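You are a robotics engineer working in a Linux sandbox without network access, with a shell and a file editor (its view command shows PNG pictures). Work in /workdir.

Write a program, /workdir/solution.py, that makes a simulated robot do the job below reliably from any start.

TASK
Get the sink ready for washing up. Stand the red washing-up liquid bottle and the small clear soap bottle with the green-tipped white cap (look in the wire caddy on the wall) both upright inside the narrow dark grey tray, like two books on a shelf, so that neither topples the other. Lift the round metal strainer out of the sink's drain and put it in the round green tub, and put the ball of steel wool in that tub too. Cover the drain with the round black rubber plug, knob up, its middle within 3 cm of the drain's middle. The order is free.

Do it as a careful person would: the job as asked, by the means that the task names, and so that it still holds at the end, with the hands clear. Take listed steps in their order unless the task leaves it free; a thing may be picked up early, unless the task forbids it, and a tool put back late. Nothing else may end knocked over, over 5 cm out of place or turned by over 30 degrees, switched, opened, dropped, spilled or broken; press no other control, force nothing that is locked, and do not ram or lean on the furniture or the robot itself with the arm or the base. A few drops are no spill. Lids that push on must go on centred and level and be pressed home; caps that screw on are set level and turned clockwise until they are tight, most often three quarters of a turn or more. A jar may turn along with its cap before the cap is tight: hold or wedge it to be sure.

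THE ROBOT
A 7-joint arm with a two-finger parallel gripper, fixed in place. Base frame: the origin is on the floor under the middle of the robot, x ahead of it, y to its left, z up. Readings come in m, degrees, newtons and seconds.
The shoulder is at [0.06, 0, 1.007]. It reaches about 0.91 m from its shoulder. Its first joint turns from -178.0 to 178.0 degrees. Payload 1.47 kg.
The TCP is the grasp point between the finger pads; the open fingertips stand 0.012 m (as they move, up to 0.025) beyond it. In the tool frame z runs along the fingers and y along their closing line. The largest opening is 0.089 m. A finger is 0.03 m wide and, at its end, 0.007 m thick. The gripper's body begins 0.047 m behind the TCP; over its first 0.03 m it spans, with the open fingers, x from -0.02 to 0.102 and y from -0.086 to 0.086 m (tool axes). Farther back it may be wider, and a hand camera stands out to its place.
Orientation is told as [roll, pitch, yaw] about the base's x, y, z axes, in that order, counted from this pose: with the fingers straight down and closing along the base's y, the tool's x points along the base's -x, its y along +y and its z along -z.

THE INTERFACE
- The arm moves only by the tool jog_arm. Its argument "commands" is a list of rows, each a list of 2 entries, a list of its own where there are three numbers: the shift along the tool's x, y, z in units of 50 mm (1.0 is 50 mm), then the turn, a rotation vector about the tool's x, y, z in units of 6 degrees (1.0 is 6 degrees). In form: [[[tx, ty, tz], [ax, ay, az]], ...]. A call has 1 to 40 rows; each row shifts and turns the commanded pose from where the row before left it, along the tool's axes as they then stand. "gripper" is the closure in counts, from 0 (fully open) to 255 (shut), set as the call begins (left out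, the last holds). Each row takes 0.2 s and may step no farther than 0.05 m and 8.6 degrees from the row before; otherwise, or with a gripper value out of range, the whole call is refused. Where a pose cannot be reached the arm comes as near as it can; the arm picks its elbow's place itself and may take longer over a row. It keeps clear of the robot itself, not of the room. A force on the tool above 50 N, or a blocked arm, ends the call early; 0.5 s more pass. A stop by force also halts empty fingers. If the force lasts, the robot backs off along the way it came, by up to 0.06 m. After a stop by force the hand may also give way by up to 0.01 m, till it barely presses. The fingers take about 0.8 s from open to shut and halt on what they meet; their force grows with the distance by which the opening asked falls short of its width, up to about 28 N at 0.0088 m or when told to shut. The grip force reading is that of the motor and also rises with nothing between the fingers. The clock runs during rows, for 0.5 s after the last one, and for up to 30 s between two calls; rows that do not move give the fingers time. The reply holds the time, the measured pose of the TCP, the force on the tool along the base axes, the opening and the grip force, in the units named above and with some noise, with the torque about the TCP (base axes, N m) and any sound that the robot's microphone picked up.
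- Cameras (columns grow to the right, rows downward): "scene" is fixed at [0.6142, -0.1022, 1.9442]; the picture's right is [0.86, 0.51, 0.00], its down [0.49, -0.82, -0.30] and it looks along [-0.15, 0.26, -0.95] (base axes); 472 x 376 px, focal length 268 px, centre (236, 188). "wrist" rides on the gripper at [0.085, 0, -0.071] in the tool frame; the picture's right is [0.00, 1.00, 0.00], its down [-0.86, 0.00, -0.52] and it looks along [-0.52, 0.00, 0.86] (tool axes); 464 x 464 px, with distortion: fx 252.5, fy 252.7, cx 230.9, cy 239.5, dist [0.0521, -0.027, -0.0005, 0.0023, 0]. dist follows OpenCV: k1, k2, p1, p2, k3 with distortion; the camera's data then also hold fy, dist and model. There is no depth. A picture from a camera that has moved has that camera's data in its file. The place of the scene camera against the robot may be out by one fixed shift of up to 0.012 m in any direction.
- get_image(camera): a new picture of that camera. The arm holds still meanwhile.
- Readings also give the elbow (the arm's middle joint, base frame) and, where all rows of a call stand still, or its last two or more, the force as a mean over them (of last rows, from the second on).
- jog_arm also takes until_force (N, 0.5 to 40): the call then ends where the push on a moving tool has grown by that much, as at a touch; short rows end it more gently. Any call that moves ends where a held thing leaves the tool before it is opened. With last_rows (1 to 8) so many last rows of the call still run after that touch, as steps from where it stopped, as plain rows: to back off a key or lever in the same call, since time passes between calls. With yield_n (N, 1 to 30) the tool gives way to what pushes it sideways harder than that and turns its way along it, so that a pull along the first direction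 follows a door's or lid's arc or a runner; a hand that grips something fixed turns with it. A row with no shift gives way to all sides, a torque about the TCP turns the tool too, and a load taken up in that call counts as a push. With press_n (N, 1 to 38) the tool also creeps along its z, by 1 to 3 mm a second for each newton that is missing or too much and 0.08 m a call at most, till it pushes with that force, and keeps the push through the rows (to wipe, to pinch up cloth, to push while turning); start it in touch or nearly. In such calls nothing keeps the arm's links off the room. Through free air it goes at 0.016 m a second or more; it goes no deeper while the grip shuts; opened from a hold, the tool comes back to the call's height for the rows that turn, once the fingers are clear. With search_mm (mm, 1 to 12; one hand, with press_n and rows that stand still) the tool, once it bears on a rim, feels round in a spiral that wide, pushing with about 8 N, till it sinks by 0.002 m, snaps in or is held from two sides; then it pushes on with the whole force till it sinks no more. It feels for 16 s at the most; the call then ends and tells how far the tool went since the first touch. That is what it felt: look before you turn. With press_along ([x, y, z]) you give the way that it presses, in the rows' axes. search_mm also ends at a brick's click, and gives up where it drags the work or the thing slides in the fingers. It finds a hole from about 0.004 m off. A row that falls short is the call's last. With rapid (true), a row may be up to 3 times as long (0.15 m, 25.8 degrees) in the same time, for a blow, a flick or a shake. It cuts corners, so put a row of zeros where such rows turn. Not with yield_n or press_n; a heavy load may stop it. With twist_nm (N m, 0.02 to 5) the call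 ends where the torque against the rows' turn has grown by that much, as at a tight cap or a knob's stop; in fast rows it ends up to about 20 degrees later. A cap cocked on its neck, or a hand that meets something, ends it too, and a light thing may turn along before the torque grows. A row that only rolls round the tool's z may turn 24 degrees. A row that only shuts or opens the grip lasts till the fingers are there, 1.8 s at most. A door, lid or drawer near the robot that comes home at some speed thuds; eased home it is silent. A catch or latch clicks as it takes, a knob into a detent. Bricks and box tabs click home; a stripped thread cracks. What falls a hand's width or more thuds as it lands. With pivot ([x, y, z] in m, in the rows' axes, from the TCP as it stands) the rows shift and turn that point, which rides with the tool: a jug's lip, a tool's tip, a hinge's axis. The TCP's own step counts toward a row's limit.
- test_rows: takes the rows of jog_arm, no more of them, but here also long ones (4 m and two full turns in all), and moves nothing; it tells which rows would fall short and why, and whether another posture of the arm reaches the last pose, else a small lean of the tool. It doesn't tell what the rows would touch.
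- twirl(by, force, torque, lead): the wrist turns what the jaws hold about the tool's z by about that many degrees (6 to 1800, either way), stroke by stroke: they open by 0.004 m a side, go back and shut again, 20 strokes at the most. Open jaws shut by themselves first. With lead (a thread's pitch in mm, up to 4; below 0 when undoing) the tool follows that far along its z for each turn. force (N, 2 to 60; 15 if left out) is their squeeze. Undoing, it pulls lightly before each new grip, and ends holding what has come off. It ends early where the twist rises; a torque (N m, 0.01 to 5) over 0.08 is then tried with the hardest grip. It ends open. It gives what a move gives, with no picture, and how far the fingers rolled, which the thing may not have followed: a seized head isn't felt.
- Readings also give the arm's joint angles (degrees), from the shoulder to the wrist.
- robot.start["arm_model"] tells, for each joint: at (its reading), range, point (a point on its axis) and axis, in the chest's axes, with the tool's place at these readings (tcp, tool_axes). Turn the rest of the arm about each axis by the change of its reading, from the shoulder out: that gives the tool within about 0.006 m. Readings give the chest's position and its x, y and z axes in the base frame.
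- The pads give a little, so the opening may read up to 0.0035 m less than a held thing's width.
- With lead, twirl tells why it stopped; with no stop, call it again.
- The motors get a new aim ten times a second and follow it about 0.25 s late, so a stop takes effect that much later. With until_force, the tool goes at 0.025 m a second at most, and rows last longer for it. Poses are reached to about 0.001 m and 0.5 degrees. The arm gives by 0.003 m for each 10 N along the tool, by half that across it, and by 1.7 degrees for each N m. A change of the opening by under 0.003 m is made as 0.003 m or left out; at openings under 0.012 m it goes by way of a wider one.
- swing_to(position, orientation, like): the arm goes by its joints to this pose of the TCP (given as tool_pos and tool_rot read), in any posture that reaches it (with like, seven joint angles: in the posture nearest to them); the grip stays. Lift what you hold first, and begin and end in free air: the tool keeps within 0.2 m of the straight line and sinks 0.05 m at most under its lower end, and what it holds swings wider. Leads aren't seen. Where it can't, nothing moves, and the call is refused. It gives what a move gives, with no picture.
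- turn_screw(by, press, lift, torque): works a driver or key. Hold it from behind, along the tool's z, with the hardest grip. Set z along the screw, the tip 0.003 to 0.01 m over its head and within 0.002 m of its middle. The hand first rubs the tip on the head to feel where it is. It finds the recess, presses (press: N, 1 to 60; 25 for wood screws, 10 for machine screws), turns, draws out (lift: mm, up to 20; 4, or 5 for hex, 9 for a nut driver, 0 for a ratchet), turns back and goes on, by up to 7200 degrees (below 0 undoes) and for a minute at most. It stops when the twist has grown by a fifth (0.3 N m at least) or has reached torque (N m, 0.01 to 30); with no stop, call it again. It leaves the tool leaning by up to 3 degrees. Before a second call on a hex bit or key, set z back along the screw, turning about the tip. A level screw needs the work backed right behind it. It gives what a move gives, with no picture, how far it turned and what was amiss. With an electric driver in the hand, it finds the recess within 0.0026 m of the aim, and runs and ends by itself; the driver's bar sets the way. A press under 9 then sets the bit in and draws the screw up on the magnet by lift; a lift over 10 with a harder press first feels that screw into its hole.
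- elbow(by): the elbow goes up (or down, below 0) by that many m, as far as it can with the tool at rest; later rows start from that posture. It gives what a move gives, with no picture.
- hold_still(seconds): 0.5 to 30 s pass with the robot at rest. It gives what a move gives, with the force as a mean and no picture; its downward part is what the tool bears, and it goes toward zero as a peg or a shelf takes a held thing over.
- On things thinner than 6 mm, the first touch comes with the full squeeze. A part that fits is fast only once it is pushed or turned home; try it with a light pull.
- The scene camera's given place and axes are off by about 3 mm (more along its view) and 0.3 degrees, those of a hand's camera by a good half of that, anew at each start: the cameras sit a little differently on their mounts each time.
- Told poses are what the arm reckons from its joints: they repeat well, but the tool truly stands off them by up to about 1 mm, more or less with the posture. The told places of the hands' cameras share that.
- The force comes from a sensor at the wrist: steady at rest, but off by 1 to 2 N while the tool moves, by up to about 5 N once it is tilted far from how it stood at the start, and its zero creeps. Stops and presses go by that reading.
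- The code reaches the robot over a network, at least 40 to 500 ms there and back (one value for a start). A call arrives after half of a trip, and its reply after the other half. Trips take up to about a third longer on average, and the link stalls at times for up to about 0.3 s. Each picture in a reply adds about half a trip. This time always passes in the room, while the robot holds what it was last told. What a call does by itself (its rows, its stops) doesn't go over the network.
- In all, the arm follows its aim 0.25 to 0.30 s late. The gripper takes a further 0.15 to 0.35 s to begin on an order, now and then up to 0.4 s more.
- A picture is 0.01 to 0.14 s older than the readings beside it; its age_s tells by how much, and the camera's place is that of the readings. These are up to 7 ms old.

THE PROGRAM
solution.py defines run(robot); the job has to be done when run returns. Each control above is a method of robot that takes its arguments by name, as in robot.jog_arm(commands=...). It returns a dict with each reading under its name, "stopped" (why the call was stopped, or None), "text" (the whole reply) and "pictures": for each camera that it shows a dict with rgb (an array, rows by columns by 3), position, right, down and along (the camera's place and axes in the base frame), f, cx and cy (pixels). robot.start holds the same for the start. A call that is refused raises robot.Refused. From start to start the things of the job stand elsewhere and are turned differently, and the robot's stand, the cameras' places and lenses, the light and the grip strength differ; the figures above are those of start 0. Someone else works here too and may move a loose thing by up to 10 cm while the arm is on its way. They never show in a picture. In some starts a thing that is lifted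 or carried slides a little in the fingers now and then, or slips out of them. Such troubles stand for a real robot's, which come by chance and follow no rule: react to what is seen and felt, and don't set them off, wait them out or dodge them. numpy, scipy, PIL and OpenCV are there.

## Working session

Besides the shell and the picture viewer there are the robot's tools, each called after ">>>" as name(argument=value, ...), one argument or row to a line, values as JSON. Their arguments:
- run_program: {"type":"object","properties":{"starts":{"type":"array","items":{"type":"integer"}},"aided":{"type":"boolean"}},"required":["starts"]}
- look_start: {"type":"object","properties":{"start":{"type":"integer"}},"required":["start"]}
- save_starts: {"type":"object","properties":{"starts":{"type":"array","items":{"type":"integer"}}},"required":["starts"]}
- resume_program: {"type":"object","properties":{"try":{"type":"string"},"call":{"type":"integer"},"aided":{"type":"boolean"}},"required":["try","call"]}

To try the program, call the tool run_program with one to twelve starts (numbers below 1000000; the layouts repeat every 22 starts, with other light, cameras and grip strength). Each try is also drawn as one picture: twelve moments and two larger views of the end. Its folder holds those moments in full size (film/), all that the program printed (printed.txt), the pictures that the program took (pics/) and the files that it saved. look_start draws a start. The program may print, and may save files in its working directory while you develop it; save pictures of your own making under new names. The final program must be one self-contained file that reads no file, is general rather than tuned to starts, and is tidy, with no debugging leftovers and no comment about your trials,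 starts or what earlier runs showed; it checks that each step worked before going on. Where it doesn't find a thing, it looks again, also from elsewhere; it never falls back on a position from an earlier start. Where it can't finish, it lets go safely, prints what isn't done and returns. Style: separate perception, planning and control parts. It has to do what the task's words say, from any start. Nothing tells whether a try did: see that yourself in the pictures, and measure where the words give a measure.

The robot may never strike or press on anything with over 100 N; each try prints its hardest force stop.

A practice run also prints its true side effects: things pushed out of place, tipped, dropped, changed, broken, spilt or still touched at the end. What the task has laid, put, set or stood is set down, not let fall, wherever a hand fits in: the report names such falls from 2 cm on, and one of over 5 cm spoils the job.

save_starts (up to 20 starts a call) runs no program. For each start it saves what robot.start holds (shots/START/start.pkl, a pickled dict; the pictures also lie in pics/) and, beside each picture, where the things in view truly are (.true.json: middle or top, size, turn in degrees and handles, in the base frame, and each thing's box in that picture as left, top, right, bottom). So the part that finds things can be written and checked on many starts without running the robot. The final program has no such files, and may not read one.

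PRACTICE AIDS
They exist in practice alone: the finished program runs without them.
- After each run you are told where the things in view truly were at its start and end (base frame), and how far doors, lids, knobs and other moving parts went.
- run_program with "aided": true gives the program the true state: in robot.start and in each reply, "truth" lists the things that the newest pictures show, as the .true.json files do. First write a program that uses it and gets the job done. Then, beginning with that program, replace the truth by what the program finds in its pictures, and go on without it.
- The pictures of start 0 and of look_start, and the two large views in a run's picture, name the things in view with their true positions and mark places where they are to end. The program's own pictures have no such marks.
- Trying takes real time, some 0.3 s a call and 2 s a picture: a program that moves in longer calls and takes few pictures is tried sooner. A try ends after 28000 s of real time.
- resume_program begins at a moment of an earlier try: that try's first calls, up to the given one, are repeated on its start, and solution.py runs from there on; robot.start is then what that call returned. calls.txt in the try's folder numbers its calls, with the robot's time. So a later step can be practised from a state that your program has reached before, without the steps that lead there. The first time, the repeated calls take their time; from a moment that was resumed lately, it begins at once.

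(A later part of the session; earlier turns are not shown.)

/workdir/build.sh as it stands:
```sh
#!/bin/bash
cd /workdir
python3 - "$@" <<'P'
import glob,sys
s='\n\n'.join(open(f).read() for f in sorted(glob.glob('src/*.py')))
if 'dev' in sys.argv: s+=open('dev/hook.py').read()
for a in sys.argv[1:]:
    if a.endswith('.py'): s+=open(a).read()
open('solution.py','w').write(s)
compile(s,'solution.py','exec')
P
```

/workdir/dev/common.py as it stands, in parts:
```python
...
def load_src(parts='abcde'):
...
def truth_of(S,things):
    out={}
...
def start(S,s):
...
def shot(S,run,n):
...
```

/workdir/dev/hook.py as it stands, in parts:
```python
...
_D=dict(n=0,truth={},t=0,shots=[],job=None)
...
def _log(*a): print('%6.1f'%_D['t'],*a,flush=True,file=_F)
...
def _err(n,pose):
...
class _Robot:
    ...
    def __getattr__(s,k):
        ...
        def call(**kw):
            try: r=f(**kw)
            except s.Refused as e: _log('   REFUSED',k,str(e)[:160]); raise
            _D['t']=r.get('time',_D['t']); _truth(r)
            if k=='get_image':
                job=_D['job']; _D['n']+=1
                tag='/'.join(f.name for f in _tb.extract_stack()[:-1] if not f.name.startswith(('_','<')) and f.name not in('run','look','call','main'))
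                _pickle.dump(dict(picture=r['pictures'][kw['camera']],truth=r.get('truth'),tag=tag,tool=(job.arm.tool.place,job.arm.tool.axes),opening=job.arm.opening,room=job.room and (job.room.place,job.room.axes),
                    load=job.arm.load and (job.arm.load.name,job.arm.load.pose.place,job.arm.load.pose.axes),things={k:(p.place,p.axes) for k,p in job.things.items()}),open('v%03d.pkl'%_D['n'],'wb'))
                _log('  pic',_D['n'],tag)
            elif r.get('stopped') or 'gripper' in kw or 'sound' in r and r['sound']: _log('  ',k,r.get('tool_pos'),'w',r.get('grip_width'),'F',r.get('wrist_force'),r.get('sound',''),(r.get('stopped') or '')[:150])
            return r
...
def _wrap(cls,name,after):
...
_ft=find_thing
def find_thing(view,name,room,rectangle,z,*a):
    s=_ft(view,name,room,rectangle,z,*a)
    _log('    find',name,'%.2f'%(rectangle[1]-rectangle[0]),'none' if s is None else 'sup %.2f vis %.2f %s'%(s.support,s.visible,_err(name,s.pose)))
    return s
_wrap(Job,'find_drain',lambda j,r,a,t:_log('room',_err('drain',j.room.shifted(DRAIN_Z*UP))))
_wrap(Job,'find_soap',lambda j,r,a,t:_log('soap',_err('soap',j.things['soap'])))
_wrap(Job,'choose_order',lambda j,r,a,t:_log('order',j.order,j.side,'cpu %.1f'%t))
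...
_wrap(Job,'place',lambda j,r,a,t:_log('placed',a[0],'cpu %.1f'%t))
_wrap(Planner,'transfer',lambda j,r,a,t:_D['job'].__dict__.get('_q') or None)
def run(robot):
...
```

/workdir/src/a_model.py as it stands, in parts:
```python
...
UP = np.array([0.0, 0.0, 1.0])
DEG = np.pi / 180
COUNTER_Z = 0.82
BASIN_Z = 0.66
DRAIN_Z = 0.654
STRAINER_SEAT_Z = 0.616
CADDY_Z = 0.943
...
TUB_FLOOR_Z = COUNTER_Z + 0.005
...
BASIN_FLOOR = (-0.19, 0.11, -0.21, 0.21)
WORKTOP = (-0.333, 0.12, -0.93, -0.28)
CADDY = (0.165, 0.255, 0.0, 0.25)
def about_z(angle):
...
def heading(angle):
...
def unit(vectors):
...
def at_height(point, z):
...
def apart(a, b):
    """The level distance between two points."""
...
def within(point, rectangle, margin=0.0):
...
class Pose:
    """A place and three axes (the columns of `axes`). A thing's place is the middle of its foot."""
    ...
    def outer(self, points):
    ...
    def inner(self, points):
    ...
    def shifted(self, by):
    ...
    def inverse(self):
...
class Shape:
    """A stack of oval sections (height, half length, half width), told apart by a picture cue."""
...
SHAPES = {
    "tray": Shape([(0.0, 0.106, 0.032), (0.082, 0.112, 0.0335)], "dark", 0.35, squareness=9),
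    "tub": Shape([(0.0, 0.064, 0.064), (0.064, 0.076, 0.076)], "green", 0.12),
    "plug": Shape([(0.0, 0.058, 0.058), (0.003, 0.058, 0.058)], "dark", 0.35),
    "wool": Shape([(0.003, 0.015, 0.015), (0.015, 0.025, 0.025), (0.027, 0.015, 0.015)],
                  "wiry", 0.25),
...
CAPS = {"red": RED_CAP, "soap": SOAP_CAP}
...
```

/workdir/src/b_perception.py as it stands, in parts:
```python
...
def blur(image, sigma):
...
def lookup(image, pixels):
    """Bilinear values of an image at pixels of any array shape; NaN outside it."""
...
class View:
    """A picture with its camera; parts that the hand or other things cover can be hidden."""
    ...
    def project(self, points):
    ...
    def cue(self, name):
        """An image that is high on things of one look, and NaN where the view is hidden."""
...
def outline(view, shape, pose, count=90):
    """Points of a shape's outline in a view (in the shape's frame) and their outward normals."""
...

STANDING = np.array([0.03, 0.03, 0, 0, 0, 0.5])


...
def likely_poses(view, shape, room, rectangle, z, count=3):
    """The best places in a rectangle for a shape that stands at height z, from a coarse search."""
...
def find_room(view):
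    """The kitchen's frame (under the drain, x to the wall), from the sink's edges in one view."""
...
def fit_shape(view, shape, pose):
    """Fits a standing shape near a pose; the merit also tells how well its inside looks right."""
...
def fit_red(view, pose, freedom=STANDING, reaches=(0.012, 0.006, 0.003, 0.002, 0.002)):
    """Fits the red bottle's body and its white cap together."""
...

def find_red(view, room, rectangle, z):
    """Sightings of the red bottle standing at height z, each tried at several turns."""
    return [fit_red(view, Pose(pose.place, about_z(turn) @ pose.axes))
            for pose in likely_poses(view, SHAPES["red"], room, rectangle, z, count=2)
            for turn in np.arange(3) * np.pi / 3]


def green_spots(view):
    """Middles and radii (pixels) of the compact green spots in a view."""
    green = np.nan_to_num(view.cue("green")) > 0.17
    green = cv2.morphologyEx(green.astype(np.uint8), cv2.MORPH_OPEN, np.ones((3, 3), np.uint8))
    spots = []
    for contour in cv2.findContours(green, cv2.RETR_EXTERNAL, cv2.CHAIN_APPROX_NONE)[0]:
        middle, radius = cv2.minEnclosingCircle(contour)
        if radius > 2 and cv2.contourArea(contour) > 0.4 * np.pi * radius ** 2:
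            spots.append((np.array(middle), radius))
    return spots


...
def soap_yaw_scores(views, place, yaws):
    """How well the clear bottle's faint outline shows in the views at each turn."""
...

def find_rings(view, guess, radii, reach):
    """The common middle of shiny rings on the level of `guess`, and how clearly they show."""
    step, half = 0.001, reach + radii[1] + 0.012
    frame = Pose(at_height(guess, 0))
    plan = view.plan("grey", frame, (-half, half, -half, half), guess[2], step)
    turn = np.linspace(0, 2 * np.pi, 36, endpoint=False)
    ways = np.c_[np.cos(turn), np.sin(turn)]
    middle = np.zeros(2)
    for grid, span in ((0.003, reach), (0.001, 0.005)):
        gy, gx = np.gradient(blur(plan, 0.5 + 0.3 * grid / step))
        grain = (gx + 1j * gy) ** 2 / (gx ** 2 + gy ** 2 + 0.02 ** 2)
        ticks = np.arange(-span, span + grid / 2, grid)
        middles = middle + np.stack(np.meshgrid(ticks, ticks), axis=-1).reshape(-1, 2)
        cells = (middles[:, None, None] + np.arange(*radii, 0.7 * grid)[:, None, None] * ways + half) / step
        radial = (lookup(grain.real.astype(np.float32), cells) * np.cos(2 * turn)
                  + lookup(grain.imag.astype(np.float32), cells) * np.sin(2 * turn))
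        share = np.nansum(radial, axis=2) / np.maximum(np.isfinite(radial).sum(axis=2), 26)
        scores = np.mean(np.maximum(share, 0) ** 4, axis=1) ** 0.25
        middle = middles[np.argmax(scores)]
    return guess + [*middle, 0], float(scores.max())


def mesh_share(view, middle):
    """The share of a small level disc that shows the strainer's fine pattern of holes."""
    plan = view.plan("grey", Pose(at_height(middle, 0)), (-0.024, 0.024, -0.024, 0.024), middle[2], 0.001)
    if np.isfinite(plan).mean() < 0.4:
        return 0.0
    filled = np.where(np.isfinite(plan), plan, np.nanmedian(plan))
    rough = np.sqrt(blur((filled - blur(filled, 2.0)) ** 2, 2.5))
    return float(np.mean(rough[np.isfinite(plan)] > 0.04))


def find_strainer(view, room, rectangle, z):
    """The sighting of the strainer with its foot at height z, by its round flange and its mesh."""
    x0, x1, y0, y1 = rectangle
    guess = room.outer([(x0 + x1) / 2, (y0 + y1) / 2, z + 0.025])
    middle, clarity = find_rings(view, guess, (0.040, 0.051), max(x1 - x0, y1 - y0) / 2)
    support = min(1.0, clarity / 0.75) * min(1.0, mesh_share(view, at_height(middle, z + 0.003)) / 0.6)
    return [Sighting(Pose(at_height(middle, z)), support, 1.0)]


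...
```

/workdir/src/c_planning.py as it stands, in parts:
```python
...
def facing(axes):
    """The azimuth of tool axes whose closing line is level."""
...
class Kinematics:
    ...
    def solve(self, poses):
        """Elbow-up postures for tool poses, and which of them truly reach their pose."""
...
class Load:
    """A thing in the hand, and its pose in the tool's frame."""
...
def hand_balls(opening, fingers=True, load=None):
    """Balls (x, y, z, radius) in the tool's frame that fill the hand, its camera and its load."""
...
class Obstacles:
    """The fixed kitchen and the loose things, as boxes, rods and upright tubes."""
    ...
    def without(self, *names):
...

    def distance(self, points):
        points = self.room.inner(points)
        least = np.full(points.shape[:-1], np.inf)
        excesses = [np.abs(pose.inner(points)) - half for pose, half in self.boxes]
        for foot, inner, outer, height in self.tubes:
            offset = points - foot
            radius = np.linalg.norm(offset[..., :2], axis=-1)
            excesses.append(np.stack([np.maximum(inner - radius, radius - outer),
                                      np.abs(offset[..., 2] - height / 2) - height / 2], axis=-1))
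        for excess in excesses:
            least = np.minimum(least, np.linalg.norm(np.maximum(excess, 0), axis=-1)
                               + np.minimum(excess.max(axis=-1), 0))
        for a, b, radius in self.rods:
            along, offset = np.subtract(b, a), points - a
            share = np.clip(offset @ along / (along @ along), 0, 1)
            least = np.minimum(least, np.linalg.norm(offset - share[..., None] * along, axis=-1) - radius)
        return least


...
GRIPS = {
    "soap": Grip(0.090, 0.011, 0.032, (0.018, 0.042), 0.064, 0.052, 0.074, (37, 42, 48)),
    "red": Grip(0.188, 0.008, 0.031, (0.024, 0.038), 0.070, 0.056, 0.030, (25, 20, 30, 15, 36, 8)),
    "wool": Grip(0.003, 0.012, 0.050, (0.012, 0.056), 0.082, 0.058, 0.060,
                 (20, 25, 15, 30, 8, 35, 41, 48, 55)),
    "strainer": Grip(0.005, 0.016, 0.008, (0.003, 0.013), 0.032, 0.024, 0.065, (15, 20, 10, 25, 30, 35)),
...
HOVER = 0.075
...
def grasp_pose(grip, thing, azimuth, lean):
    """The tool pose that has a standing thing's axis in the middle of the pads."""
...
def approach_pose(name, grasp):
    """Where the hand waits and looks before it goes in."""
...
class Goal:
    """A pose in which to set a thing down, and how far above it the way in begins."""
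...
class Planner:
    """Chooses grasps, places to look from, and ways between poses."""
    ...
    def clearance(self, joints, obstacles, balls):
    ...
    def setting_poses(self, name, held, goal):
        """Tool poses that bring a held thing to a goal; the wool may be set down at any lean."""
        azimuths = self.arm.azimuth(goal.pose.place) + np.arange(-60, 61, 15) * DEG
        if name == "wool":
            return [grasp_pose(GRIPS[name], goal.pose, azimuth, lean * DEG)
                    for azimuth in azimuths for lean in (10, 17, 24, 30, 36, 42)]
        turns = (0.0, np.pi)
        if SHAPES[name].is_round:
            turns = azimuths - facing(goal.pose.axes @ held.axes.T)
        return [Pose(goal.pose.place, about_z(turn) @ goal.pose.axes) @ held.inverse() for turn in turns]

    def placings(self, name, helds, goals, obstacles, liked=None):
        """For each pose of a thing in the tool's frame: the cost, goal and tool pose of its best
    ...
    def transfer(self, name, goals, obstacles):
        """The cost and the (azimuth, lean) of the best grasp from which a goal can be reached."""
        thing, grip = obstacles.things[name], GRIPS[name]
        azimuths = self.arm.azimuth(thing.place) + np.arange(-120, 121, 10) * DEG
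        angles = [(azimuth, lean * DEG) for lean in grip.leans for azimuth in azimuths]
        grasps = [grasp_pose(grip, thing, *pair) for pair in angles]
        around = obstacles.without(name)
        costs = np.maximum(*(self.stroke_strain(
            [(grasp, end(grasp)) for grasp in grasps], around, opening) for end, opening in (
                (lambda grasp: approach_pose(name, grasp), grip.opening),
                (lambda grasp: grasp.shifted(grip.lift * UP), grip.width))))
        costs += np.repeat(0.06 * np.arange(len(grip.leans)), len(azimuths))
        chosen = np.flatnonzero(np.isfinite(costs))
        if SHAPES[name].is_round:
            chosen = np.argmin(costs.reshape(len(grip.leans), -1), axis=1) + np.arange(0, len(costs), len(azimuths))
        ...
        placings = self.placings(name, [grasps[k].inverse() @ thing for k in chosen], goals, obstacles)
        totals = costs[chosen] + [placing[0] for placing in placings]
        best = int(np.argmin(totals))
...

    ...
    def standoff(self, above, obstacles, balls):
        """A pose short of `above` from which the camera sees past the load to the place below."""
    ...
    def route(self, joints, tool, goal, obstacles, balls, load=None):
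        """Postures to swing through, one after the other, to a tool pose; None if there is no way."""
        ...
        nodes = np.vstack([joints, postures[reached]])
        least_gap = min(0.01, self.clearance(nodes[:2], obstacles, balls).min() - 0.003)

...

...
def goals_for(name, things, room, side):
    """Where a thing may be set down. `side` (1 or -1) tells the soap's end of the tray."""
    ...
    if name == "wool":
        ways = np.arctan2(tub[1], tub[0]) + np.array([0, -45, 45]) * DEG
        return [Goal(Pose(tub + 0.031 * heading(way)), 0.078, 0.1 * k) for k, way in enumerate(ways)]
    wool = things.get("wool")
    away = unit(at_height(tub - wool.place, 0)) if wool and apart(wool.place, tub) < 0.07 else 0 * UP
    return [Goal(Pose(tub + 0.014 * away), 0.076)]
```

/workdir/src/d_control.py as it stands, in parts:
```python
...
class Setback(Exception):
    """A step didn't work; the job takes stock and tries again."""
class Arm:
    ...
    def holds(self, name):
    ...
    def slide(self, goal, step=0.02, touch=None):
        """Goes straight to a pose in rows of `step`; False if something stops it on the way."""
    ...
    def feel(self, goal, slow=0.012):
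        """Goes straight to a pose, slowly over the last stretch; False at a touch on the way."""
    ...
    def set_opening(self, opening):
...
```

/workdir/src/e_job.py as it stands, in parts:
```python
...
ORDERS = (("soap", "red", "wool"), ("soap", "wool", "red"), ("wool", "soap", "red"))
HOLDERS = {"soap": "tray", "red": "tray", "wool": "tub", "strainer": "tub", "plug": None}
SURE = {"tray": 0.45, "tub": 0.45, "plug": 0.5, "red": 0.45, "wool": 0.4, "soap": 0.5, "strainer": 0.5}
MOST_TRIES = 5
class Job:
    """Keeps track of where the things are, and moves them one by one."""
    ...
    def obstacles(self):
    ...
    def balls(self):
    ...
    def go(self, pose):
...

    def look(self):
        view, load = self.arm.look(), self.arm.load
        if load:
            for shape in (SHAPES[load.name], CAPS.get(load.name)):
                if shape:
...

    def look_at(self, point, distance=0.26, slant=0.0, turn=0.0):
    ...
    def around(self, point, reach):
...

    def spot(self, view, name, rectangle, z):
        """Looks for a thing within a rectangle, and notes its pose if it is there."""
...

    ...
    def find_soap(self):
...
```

View /workdir/view/a.png

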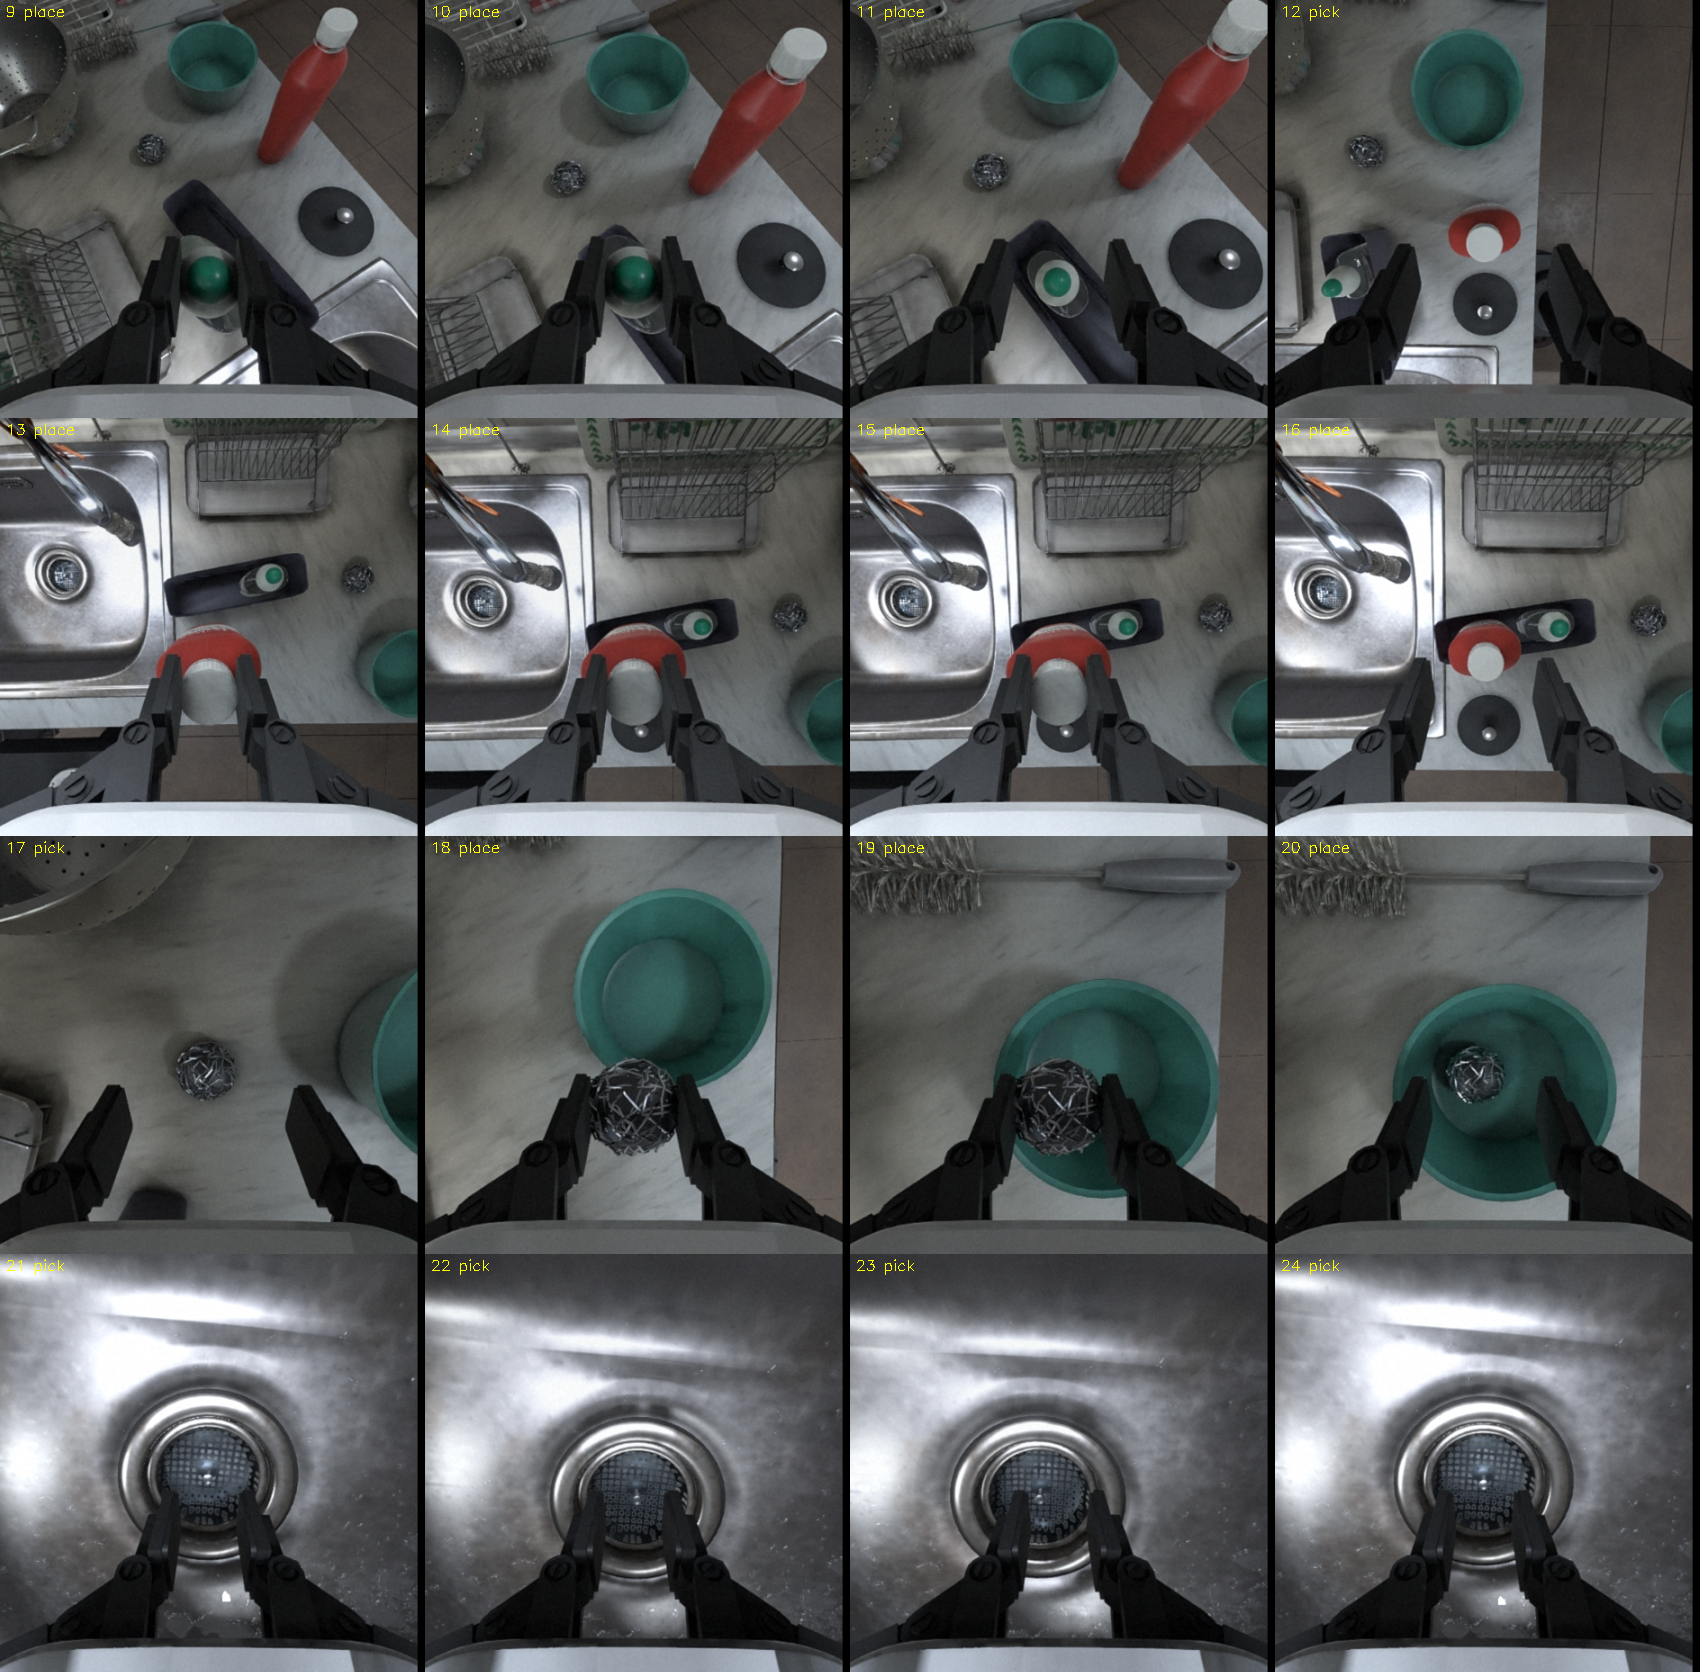

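```bash
cd /workdir/dev; cat > t9.py <<'E'
from common import *
S=load_src('abc')
for s in (0,3,10):
    d,T=start(S,s); P=S.Planner(d); r=shot(S,'007_start%d'%s,8); ob=S.Obstacles(r['room'],r['things'])
    goals=S.goals_for('soap',r['things'],r['room'],-1)
    c,ang=P.transfer('soap',goals,ob); g=S.grasp_pose(S.GRIPS['soap'],r['things']['soap'],*ang)
    load=S.Load('soap',g.inverse()@r['things']['soap']); ob=ob.without('soap')
    c,goal,tool=P.placings('soap',[load.pose],goals,ob)[0]
    above=tool.shifted(goal.rise*S.UP); balls=S.hand_balls(0.031,load=load); up=g.shifted(0.074*S.UP)
    so=P.standoff(above,ob,balls)
    q,ok=P.arm.solve([up,so,above]); print(np.degrees(ang)-[np.degrees(r['room'].yaw),0],np.degrees(q).round(),ok,P.clearance(q,ob,balls))
    t=time.time(); print(P.route(q[0],up,so,ob,balls,load),time.time()-t)
E
python3 t9.py
```

```text
[41.3535 48.    ] [[ 45.  37.   9.  58.  28.  48. -48.]
 [ 30.  16.  -5.  92. -48.  76. 102.]
 [ 22.  18.  -6.  94. -50.  67. 100.]] [ True  True  True] [0.0118 0.044  0.014 ]
None 0.22536301612854004
[43.1052 48.    ] [[-11.  20.   7.  81.  42.  52. -67.]
 [-49.  -8.   3. 132. -12.   8.  14.]
 [-44.   8.  -3. 119. -14.   5.  15.]] [ True  True  True] [0.01   0.0443 0.014 ]
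None 0.1601245403289795
[24.4881 37.    ] [[ 11.  21.   2.  77.   9.  46. -16.]
 [-39. -18.   2. 134.  -7.  27.  11.]
 [-39.  -2.   0. 124.  -8.  22.  12.]] [ True  True  True] [0.0107 0.0444 0.014 ]
None 0.16743016242980957
```

```bash
cd /workdir; python3 - <<'E'
p='/workdir/src/b_perception.py'; s=open(p).read()
a=s.index("def find_rings("); b=s.index("def mesh_share")
s=s[:a]+'''def find_rings(view, guess, radii, reach):
    """The common middle of rings on the level of `guess`, and how clearly they show (0 to 1)."""
    step, half = 0.001, reach + radii[1] + 0.012
    plan = view.plan("grey", Pose(at_height(guess, 0)), (-half, half, -half, half), guess[2], step)
    turn = np.linspace(0, 2 * np.pi, 40, endpoint=False)
    ways = np.c_[np.cos(turn), np.sin(turn)]
    middle = np.zeros(2)
    for grid, span in ((0.0025, reach), (0.0007, 0.004)):
        gy, gx = np.gradient(blur(plan, 0.5 + 0.4 * grid / step))
        strength = np.sqrt(gx ** 2 + gy ** 2 + 0.03 ** 2)
        ticks = np.arange(-span, span + grid / 2, grid)
        middles = middle + np.stack(np.meshgrid(ticks, ticks), axis=-1).reshape(-1, 2)
        spokes = np.arange(*radii, 0.5 * grid + 0.0005)[:, None, None] * ways
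        cells = (middles[:, None, None] + spokes + half) / step
        radial = lookup(gx / strength, cells) * ways[:, 0] + lookup(gy / strength, cells) * ways[:, 1]
        share = np.nansum(radial, axis=2) / np.maximum(np.isfinite(radial).sum(axis=2), 26)
        scores = np.mean(share ** 4, axis=1) ** 0.25
        middle = middles[np.argmax(scores)]
    return guess + [*middle, 0], float(scores.max())


'''+s[b:]
open(p,'w').write(s)
E
cd dev; cat > t10.py <<'E'
from common import *
S=load_src('abc')
for run,n in [('007_start0',3),('007_start3',3),('007_start10',3),('007_start1',1),('007_start1',3)]+[('007_start1',k) for k in (21,22,23,24)]:
    r=shot(S,run,n); T=r['T']; D=T['strainer'].place; t=time.time()
    m,c=S.find_rings(r['view'],S.at_height(D+[0.01,0.01,0],0.654),(0.052,0.074),0.03)
    m2,c2=S.find_rings(r['view'],S.at_height(D+[0.01,0.01,0],0.641),(0.039,0.051),0.03)
    print(run,n,((m-D)*1000)[:2].round(1),round(c,2),((m2-D)*1000)[:2].round(1),round(c2,2),S.mesh_share(r['view'],S.at_height(m2,0.619)),round(time.time()-t,2))
for n in 'st5 st6 w1 r1 r4 r6 p4 p5 p6'.split():
    r=pickle.load(open(f'../runs/005_start1/{n}.pkl','rb')); v=S.View(r['pictures']['wrist']); T=truth_of(S,r['truth'])
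    if n[0]=='p':
        D=np.array([0.597,0.047,0]); m,c=S.find_rings(v,S.at_height(D+[0.01,0.01,0],0.654),(0.052,0.074),0.03);  m2,c2=S.find_rings(v,S.at_height(D+[0.01,0.01,0],0.641),(0.039,0.051),0.03)
        print(n,((m-D)*1000)[:2].round(1),round(c,2),((m2-D)*1000)[:2].round(1),round(c2,2),S.mesh_share(v,S.at_height(m2,0.619))); continue
    D=T['strainer'].place
    m2,c2=S.find_rings(v,D+[0.01,0.01,0.025],(0.039,0.051),0.03)
    print(n,((m2-D)*1000)[:2].round(1),round(c2,2),S.mesh_share(v,m2-[0,0,0.022]))
E
python3 t10.py
```

```text
007_start0 3 [-2.3  2. ] 0.77 [-2.3  2. ] 0.75 0.9644097222222222 0.04
007_start3 3 [2.7 1.3] 0.76 [0.9 1.3] 0.82 0.8676215277777778 0.03
007_start10 3 [1.6 0.2] 0.74 [-0.5  0.2] 0.8 0.9344618055555556 0.03
007_start1 1 [-1.6  0.2] 0.81 [-0.5  0.2] 0.72 0.11414930555555555 0.03
007_start1 3 [0.2 0.2] 0.79 [ 0.2 -0.5] 0.76 0.8953993055555556 0.03
007_start1 21 [ 1.3 -0.5] 0.7 [ 1.3 -0.5] 0.74 0.9982638888888888 0.03
007_start1 22 [ 1.3 -0.5] 0.67 [ 0.6 -0.5] 0.56 0.9995501574448943 0.03
007_start1 23 [ 1.7 -1.2] 0.68 [ 2.  -0.9] 0.66 1.0 0.03
007_start1 24 [ 0.6 -0.5] 0.68 [ 1.3 -0.5] 0.7 1.0 0.03
st5 [-0.5 -1.6] 0.65 1.0
st6 [-0.5 -1.2] 0.58 0.9930555555555556
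w1 [2.7 0.2] 0.55 0.9793133802816901
r1 [-1.2  2. ] 0.76 0.9943576388888888
r4 [0.9 2.7] 0.74 0.9778645833333334
r6 [0.9 2.7] 0.73 0.9869791666666666
p4 [4.5 1.6] 0.46 [-18.    2.7] 0.38 0.0
p5 [ 8.4 -2.3] 0.43 [-11.2  34.1] 0.28 0.37890625
p6 [ 0.2 -0.5] 0.71 [-21.9 -18. ] 0.28 0.4401041666666667
```

```bash
cd /workdir; python3 - <<'E'
p='/workdir/src/b_perception.py'; s=open(p).read()
s=s.replace('''    middle, clarity = find_rings(view, guess, (0.040, 0.051), max(x1 - x0, y1 - y0) / 2)
    support = min(1.0, clarity / 0.75) * min(1.0, mesh_share(view, at_height(middle, z + 0.003)) / 0.6)
''','''    middle, clarity = find_rings(view, guess, (0.039, 0.051), max(x1 - x0, y1 - y0) / 2)
    support = min(1.0, clarity / 0.6) ** 2 * mesh_share(view, at_height(middle, z + 0.003))
''')
a=s.index("def find_red(");b=s.index("def green_spots")
s=s[:a]+'''def find_red(view, guesses):
    """Sightings of the red bottle standing near some poses, each tried at several turns."""
    return [fit_red(view, Pose(pose.place, about_z(turn) @ pose.axes))
            for pose in guesses for turn in np.arange(3) * np.pi / 3]


'''+s[b:]
a=s.index("def find_thing(")
s=s[:a]+'''def find_thing(view, name, room, rectangle, z, expected=None):
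    """The best sighting of a thing that stands at height z within a rectangle, or None."""
    if name == "soap":
        sightings = find_soap(view, room, rectangle, z)
    elif name == "strainer":
        sightings = find_strainer(view, room, rectangle, z)
    else:
        shape = SHAPES[name]
        if name == "wool" and z == TUB_FLOOR_Z:
            shape = Shape(shape.sections, "ungreen", SHAPES["tub"].contrast)
        guesses = [expected] if expected else likely_poses(view, shape, room, rectangle, z)
        sightings = find_red(view, guesses) if name == "red" else [fit_shape(view, shape, g) for g in guesses]
    return max(sightings, key=lambda sighting: sighting.merit, default=None)


def share_in_view(view, shape, pose):
    pixels = view.project(pose.outer(outline(view, shape, pose)[0]))
    return float(np.mean(np.isfinite(lookup(view.cue("grey"), pixels))))
'''
open(p,'w').write(s)

p='/workdir/src/c_planning.py'; s=open(p).read()
s=s.replace('''        least_gap = min(0.01, self.clearance(nodes[:2], obstacles, balls).min() - 0.003)''','''        least_gap = min(0.008, self.clearance(nodes[:2], obstacles, balls).min() - 0.006)''')
s=s.replace('''            return [grasp_pose(GRIPS[name], goal.pose, azimuth, lean * DEG)
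                    for azimuth in azimuths for lean in (10, 17, 24, 30, 36, 42)]''','''            return [grasp_pose(GRIPS[name], goal.pose.shifted(0.029 * heading(azimuth)), azimuth, lean * DEG)
                    for azimuth in azimuths for lean in (10, 17, 24, 30, 36, 42)]''')
s=s.replace('''        """Tool poses that bring a held thing to a goal; the wool may be set down at any lean."""''','''        """Tool poses that bring a held thing to a goal.

        The wool may be set down at any lean, and goes beyond the goal to leave room for the strainer.
        """''')
s=s.replace('''        ways = np.arctan2(tub[1], tub[0]) + np.array([0, -45, 45]) * DEG
        return [Goal(Pose(tub + 0.031 * heading(way)), 0.078, 0.1 * k) for k, way in enumerate(ways)]
''','''        return [Goal(Pose(tub), 0.078)]
''')
s=s.replace('''    away = unit(at_height(tub - wool.place, 0)) if wool and apart(wool.place, tub) < 0.07 else 0 * UP
    return [Goal(Pose(tub + 0.014 * away), 0.076)]
''','''    away = at_height(tub - wool.place, 0) if wool and apart(wool.place, tub) < 0.06 else 0 * UP
    return [Goal(Pose(tub + 0.4 * away), 0.076)]


def parking_goals(name, obstacles, yaw):
    """Free places on the worktop, well back from its edge, to stand a thing for a while."""
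    x0, x1, y0, y1 = WORKTOP
    spots = obstacles.room.outer([(x, y, COUNTER_Z) for x in np.arange(x0 + 0.08, x1, 0.03)
                                  for y in np.arange(y0 + 0.15, y1 - 0.08, 0.03)])
    margins = obstacles.without(name).distance(spots + 0.01 * UP, counter=False) - SHAPES[name].half[0]
    turns = (0,) if SHAPES[name].is_round else (0, 45, -45, 90)
    return [Goal(Pose(spots[k], about_z(yaw + turn * DEG)), 0.04, abs(turn) / 90 + max(1 - margins[k] / 0.05, 0))
            for k in np.argsort(-margins)[:12] if margins[k] > 0.012 for turn in turns]
''')
s=s.replace('''    def distance(self, points):
''','''    def distance(self, points, counter=True):
        """From each point to the nearest obstacle; below 0 inside one."""
''')
s=s.replace("for pose, half in self.boxes]\n        for foot","for pose, half in self.boxes[0 if counter else 5:]]\n        for foot")
s=s.replace("[cost for cost, _ in placings]","[placing[0] for placing in placings]")
open(p,'w').write(s)

p='/workdir/src/e_job.py'; s=open(p).read()
a=s.index("    def spot(self")
s=s[:a]+'''    def uncluttered(self, view, name):
        """The view without the bottles, which tower over the other things."""
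        for other in CAPS:
            if other in self.things and name not in CAPS:
                view = view.without(self.things[other].outer(np.vstack([SHAPES[other].points, CAPS[other].points])))
        return view

    def spot(self, view, name, rectangle, z, expected=None):
        """Looks for a thing within a rectangle, and notes its pose if it is there."""
        sighting = find_thing(self.uncluttered(view, name), name, self.room, rectangle, z, expected)
        if sighting is None or sighting.merit < SURE[name]:
            return False
        pose = sighting.pose
        if name == "soap" and name in self.things:
            pose = Pose(pose.place, self.things[name].axes)
        self.things[name] = pose
        return True

    def refresh(self, view, name):
        """Looks for a thing where it was last seen, and then further round."""
        pose = self.things[name]
        return (self.spot(view, name, self.around(pose.place, 0.02), pose.place[2], pose)
                or self.spot(view, name, self.around(pose.place, 0.12), pose.place[2]))

    def haunts(self, name):
        """Where a thing may stand: rectangles and their heights, the likeliest first."""
        own = {"soap": [(CADDY, CADDY_Z)], "strainer": [(self.around(self.room.place, 0.02), STRAINER_SEAT_Z)]}
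        haunts = own.get(name, [])
        if HOLDERS.get(name) == "tub" and "tub" in self.things:
            haunts.append((self.around(self.things["tub"].place, 0.045), TUB_FLOOR_Z))
        x0, x1, y0, y1 = WORKTOP
        haunts += [((x0, x1, y, y + 0.36), COUNTER_Z) for y in (y1 - 0.36, y0)]
        return haunts + [(BASIN_FLOOR, BASIN_Z)] * (name in HOLDERS)

    def search(self, name):
        """Looks for a thing in every place where it may be, and from several sides."""
        self.things.pop(name, None)
        for (slant, turn), (rectangle, z) in product(((10, 0), (30, 35), (30, -35)), self.haunts(name)):
            x0, x1, y0, y1 = rectangle
            middle = self.room.outer([(x0 + x1) / 2, (y0 + y1) / 2, z + SHAPES[name].height / 2])
            try:
                view = self.look_at(middle, 0.2 + 0.35 * (x1 - x0), slant * DEG, turn * DEG)
            except Setback:
                continue
            if self.spot(view, name, rectangle, z):
                if name == "soap":
                    self.measure_soap()
                return
        raise Setback(f"the {name} isn't to be seen")

    def measure_soap(self):
        """Tells how the clear bottle is turned, from its faint outline in several views."""
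        views = []
        for slant, turn in ((40, -15), (15, 0), (40, 25)):
            views.append(self.look_at(self.things["soap"].place + 0.08 * UP, 0.2, slant * DEG, turn * DEG))
            self.refresh(views[-1], "soap")
        yaws = np.arange(0, 180, 4) * DEG
        place = self.things["soap"].place
        self.things["soap"] = Pose(place, about_z(yaws[np.argmax(soap_yaw_scores(views, place, yaws))]))

    def find_kitchen(self):
        self.room = find_room(self.first_view).pose
        for name in ("tray", "tub", "plug", "red"):
            self.spot(self.first_view, name, WORKTOP, COUNTER_Z)
        drain = at_height(self.room.place, DRAIN_Z)
        view = self.look_at(drain, 0.3)
        drain, clarity = find_rings(view, drain, (0.052, 0.074), 0.04)
        self.room = Pose(at_height(drain, 0), self.room.axes)
        self.spot(view, "strainer", self.around(drain, 0.01), STRAINER_SEAT_Z)

    def survey(self):
        """One look over the worktop brings up to date what stands there."""
        view = self.look_at(self.room.outer([-0.15, -0.57, COUNTER_Z]), 0.42, 10 * DEG)
        for name in ("red", "tray", "tub", "plug", "wool"):
            if name not in self.things:
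                self.spot(view, name, WORKTOP, COUNTER_Z)
            elif not self.is_done(name):
                self.refresh(view, name)

    # ---- Moving things

    def is_done(self, name):
        if name not in HOLDERS or name not in self.things:
            return False
        place = self.things[name].place
        if name == "plug":
            return apart(place, self.room.place) < 0.02
        if HOLDERS[name] not in self.things:
            return False
        x, y, _ = self.things[HOLDERS[name]].inner(place)
        return abs(x) < 0.08 and abs(y) < 0.02 if name in CAPS else np.hypot(x, y) < 0.055

    def goals(self, name):
        return goals_for(name, self.things, self.room, self.side)

    def parking(self, name):
        return parking_goals(name, self.obstacles(), self.things["tray"].yaw)

    def choose_order(self):
        def cost(order, side):
            things, total = dict(self.things), 0.3 * ORDERS.index(order)
            for name in order:
                goals = goals_for(name, things, self.room, side)
                total += min(self.planner.transfer(name, goals, Obstacles(self.room, things))[0], 20)
                things[name] = goals[0].pose
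            return total

        order, self.side = min(product(ORDERS, (1, -1)), key=lambda option: cost(*option))
        self.order = (*order, "strainer", "plug")

    def hover(self, name):
        """Brings the open hand over a thing, till a last look finds it there; gives the grasp."""
        grip = GRIPS[name]
        self.arm.set_opening(grip.opening)
        for _ in range(5):
            before = self.things[name]
            angles = (self.planner.transfer(name, self.goals(name), self.obstacles())[1]
                      or self.planner.transfer(name, self.parking(name), self.obstacles())[1])
            if angles is None:
                raise Setback(f"the {name} can't be reached")
            self.go(approach_pose(name, grasp_pose(grip, before, *angles)))
            if not self.refresh(self.look(), name):
                self.search(name)
            elif apart(before.place, self.things[name].place) < 0.008:
                return grasp_pose(grip, self.things[name], *angles)
            elif name == "soap":
                self.measure_soap()
        raise Setback(f"the {name} doesn't stay put")

    def pick(self, name):
        grip, arm = GRIPS[name], self.arm
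        grasp = self.hover(name)
        arm.slide(approach_pose(name, grasp))
        arm.feel(grasp)
        if np.linalg.norm(arm.tool.place - grasp.place) < 0.005:
            arm.set_opening(0.0)
        if np.linalg.norm(arm.tool.place - grasp.place) > 0.006 or not arm.holds(name):
            arm.set_opening(grip.opening)
            arm.slide(approach_pose(name, grasp))
            raise Setback(f"the fingers missed the {name}")
        thing = self.things.pop(name)
        held = arm.tool.inverse() @ thing
        arm.load = Load(name, Pose(held.place * [1, 0, 1], held.axes))
        if not arm.slide(arm.tool.shifted(grip.lift * UP), 0.006, 8.0):
            raise Setback(f"the {name} is caught")
        if within(self.room.inner(thing.place), CADDY):
            arm.slide(arm.tool.shifted(-0.11 * self.room.axes[:, 0]), 0.015)

    def placing(self, goals, liked=None):
        load = self.arm.load
        _, goal, tool = self.planner.placings(load.name, [load.pose], goals, self.obstacles(), liked)[0]
        if goal is None:
            raise Setback(f"the {load.name} can't be set down")
        return goal, tool

    def line_up(self, name):
        """Brings the load over its goal, by what the camera shows of both; gives goal and tool pose."""
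        arm, holder = self.arm, HOLDERS[name]
        goal, tool = self.placing(self.goals(name))
        for _ in range(5):
            if holder:
                self.go(self.planner.standoff(tool.shifted(goal.rise * UP), self.obstacles(), self.balls()))
                if not self.refresh(self.look(), holder):
                    raise Setback(f"the {holder} isn't where it was")
                goal, tool = self.placing(self.goals(name), tool.axes)
            self.go(tool.shifted(goal.rise * UP))
            view = self.look(name)
            if holder and share_in_view(view, SHAPES[holder], self.things[holder]) > 0.4:
                if not self.refresh(view, holder):
                    continue
            goal, tool = self.placing(self.goals(name), tool.axes)
            if np.linalg.norm(tool.place + goal.rise * UP - arm.tool.place) < 0.02:
                return goal, tool
        raise Setback(f"the {holder} doesn't stay put")

    def lower(self, goal, tool):
        """Lowers the load till it is borne; False if that is on the way, as on a rim."""
        arm = self.arm
        arm.slide(tool.shifted(goal.rise * UP), 0.01)
        if arm.load.name in CAPS and goal.rise > 0.08 and not arm.feel(tool.shifted(0.066 * UP), 0.022):
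            return False
        arm.feel(tool.shifted(-0.004 * UP), 0.016)
        return arm.tool.place[2] - tool.place[2] < 0.035

    def release(self, goal):
        arm, name = self.arm, self.arm.load.name
        pose = arm.tool @ arm.load.pose
        self.things[name] = Pose(at_height(pose.place, goal.pose.place[2]), about_z(pose.yaw))
        arm.load = None
        arm.set_opening(GRIPS[name].release)
        arm.slide(arm.tool.shifted(HOVER * UP), 0.01)
        if not self.refresh(self.look(), name):
            del self.things[name]

    def place(self, name):
        for aside in (0.0, 0.0, 0.004, -0.004):
            goal, tool = self.line_up(name)
            tool = tool.shifted(aside * goal.pose.axes[:, 1])
            if self.lower(goal, tool):
                return self.release(goal)
            self.arm.slide(tool.shifted(goal.rise * UP), 0.01)
        raise Setback(f"the {name} doesn't go in")

    def park(self):
        goal, tool = self.placing(self.parking(self.arm.load.name))
        self.go(tool.shifted(goal.rise * UP))
        self.lower(goal, tool)
        self.release(goal)

    def recover(self):
        """Frees the hand after a setback."""
        arm = self.arm
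        if arm.load and arm.holds(arm.load.name):
            self.park()
        elif arm.load:
            arm.load = None
            arm.look("scene")
            self.look()

    def run(self):
        self.find_kitchen()
        self.search("soap")
        self.survey()
        self.choose_order()
        for name in self.order:
            for _ in range(MOST_TRIES):
                try:
                    for needed in (HOLDERS[name], name):
                        if needed and needed not in self.things:
                            self.search(needed)
                    if self.is_done(name):
                        break
                    self.pick(name)
                    self.place(name)
                except Setback:
                    self.recover()
            self.survey()


def run(robot):
    Job(robot).run()
'''
s=s.replace('''    def look(self):
        view, load = self.arm.look(), self.arm.load
        if load:
''','''    def look(self, checked=None):
        """The wrist camera's view with the load hidden; first the red bottle's hang may be `checked`."""
        view, load = self.arm.look(), self.arm.load
        if checked == "red":
            seen = fit_red(view, self.arm.tool @ load.pose, HANGING)
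            if seen.support > 0.5:
                load = self.arm.load = Load(load.name, self.arm.tool.inverse() @ seen.pose)
        if load:
''')
open(p,'w').write(s)
p='/workdir/src/b_perception.py'; s=open(p).read()
s=s.replace("STANDING = np.array([0.03, 0.03, 0, 0, 0, 0.5])","STANDING = np.array([0.03, 0.03, 0, 0, 0, 0.5])\nHANGING = np.array([0.003, 0.003, 0.003, 0.05, 0.05, 0.2])")
open(p,'w').write(s)
p='/workdir/dev/hook.py'; s=open(p).read()
s=s.replace("_wrap(Job,'find_drain'","_wrap(Job,'find_kitchen'").replace("_wrap(Job,'find_soap'","_wrap(Job,'measure_soap'")
s=s.replace("_wrap(Planner,'transfer',lambda j,r,a,t:_D['job'].__dict__.get('_q') or None)","""_wrap(Job,'line_up',lambda j,r,a,t:_log('lined',a[0],'az %.0f lean %.0f'%(np.degrees(facing(r[1].axes)-j.room.yaw),np.degrees(np.arccos(-r[1].axes[2,2]))),'held',_err(a[0],j.arm.tool@j.arm.load.pose),'tilt %.1f'%np.degrees((j.arm.tool@j.arm.load.pose).tilt)))
_wrap(Job,'lower',lambda j,r,a,t:_log('lowered',r,'%.1f mm'%(1000*(j.arm.tool.place[2]-a[1].place[2]))))
_wrap(Job,'search',lambda j,r,a,t:_log('searched',a[0]))
_wrap(Job,'park',lambda j,r,a,t:_log('PARKED'))""")
s=s.replace("(r.get('stopped') or '')[:150]","(r.get('stopped') or '').replace('the force on the tool changed by as much as was asked; the commanded pose now lies on the row','TOUCH')[:28 if 'as was asked' in (r.get('stopped') or '') else 250]")
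s=s.replace("elif r.get('stopped') or 'gripper' in kw or","elif r.get('stopped') or kw.get('gripper')==255 or")
open(p,'w').write(s)
E
./build.sh dev
```

```text
(no output)
```

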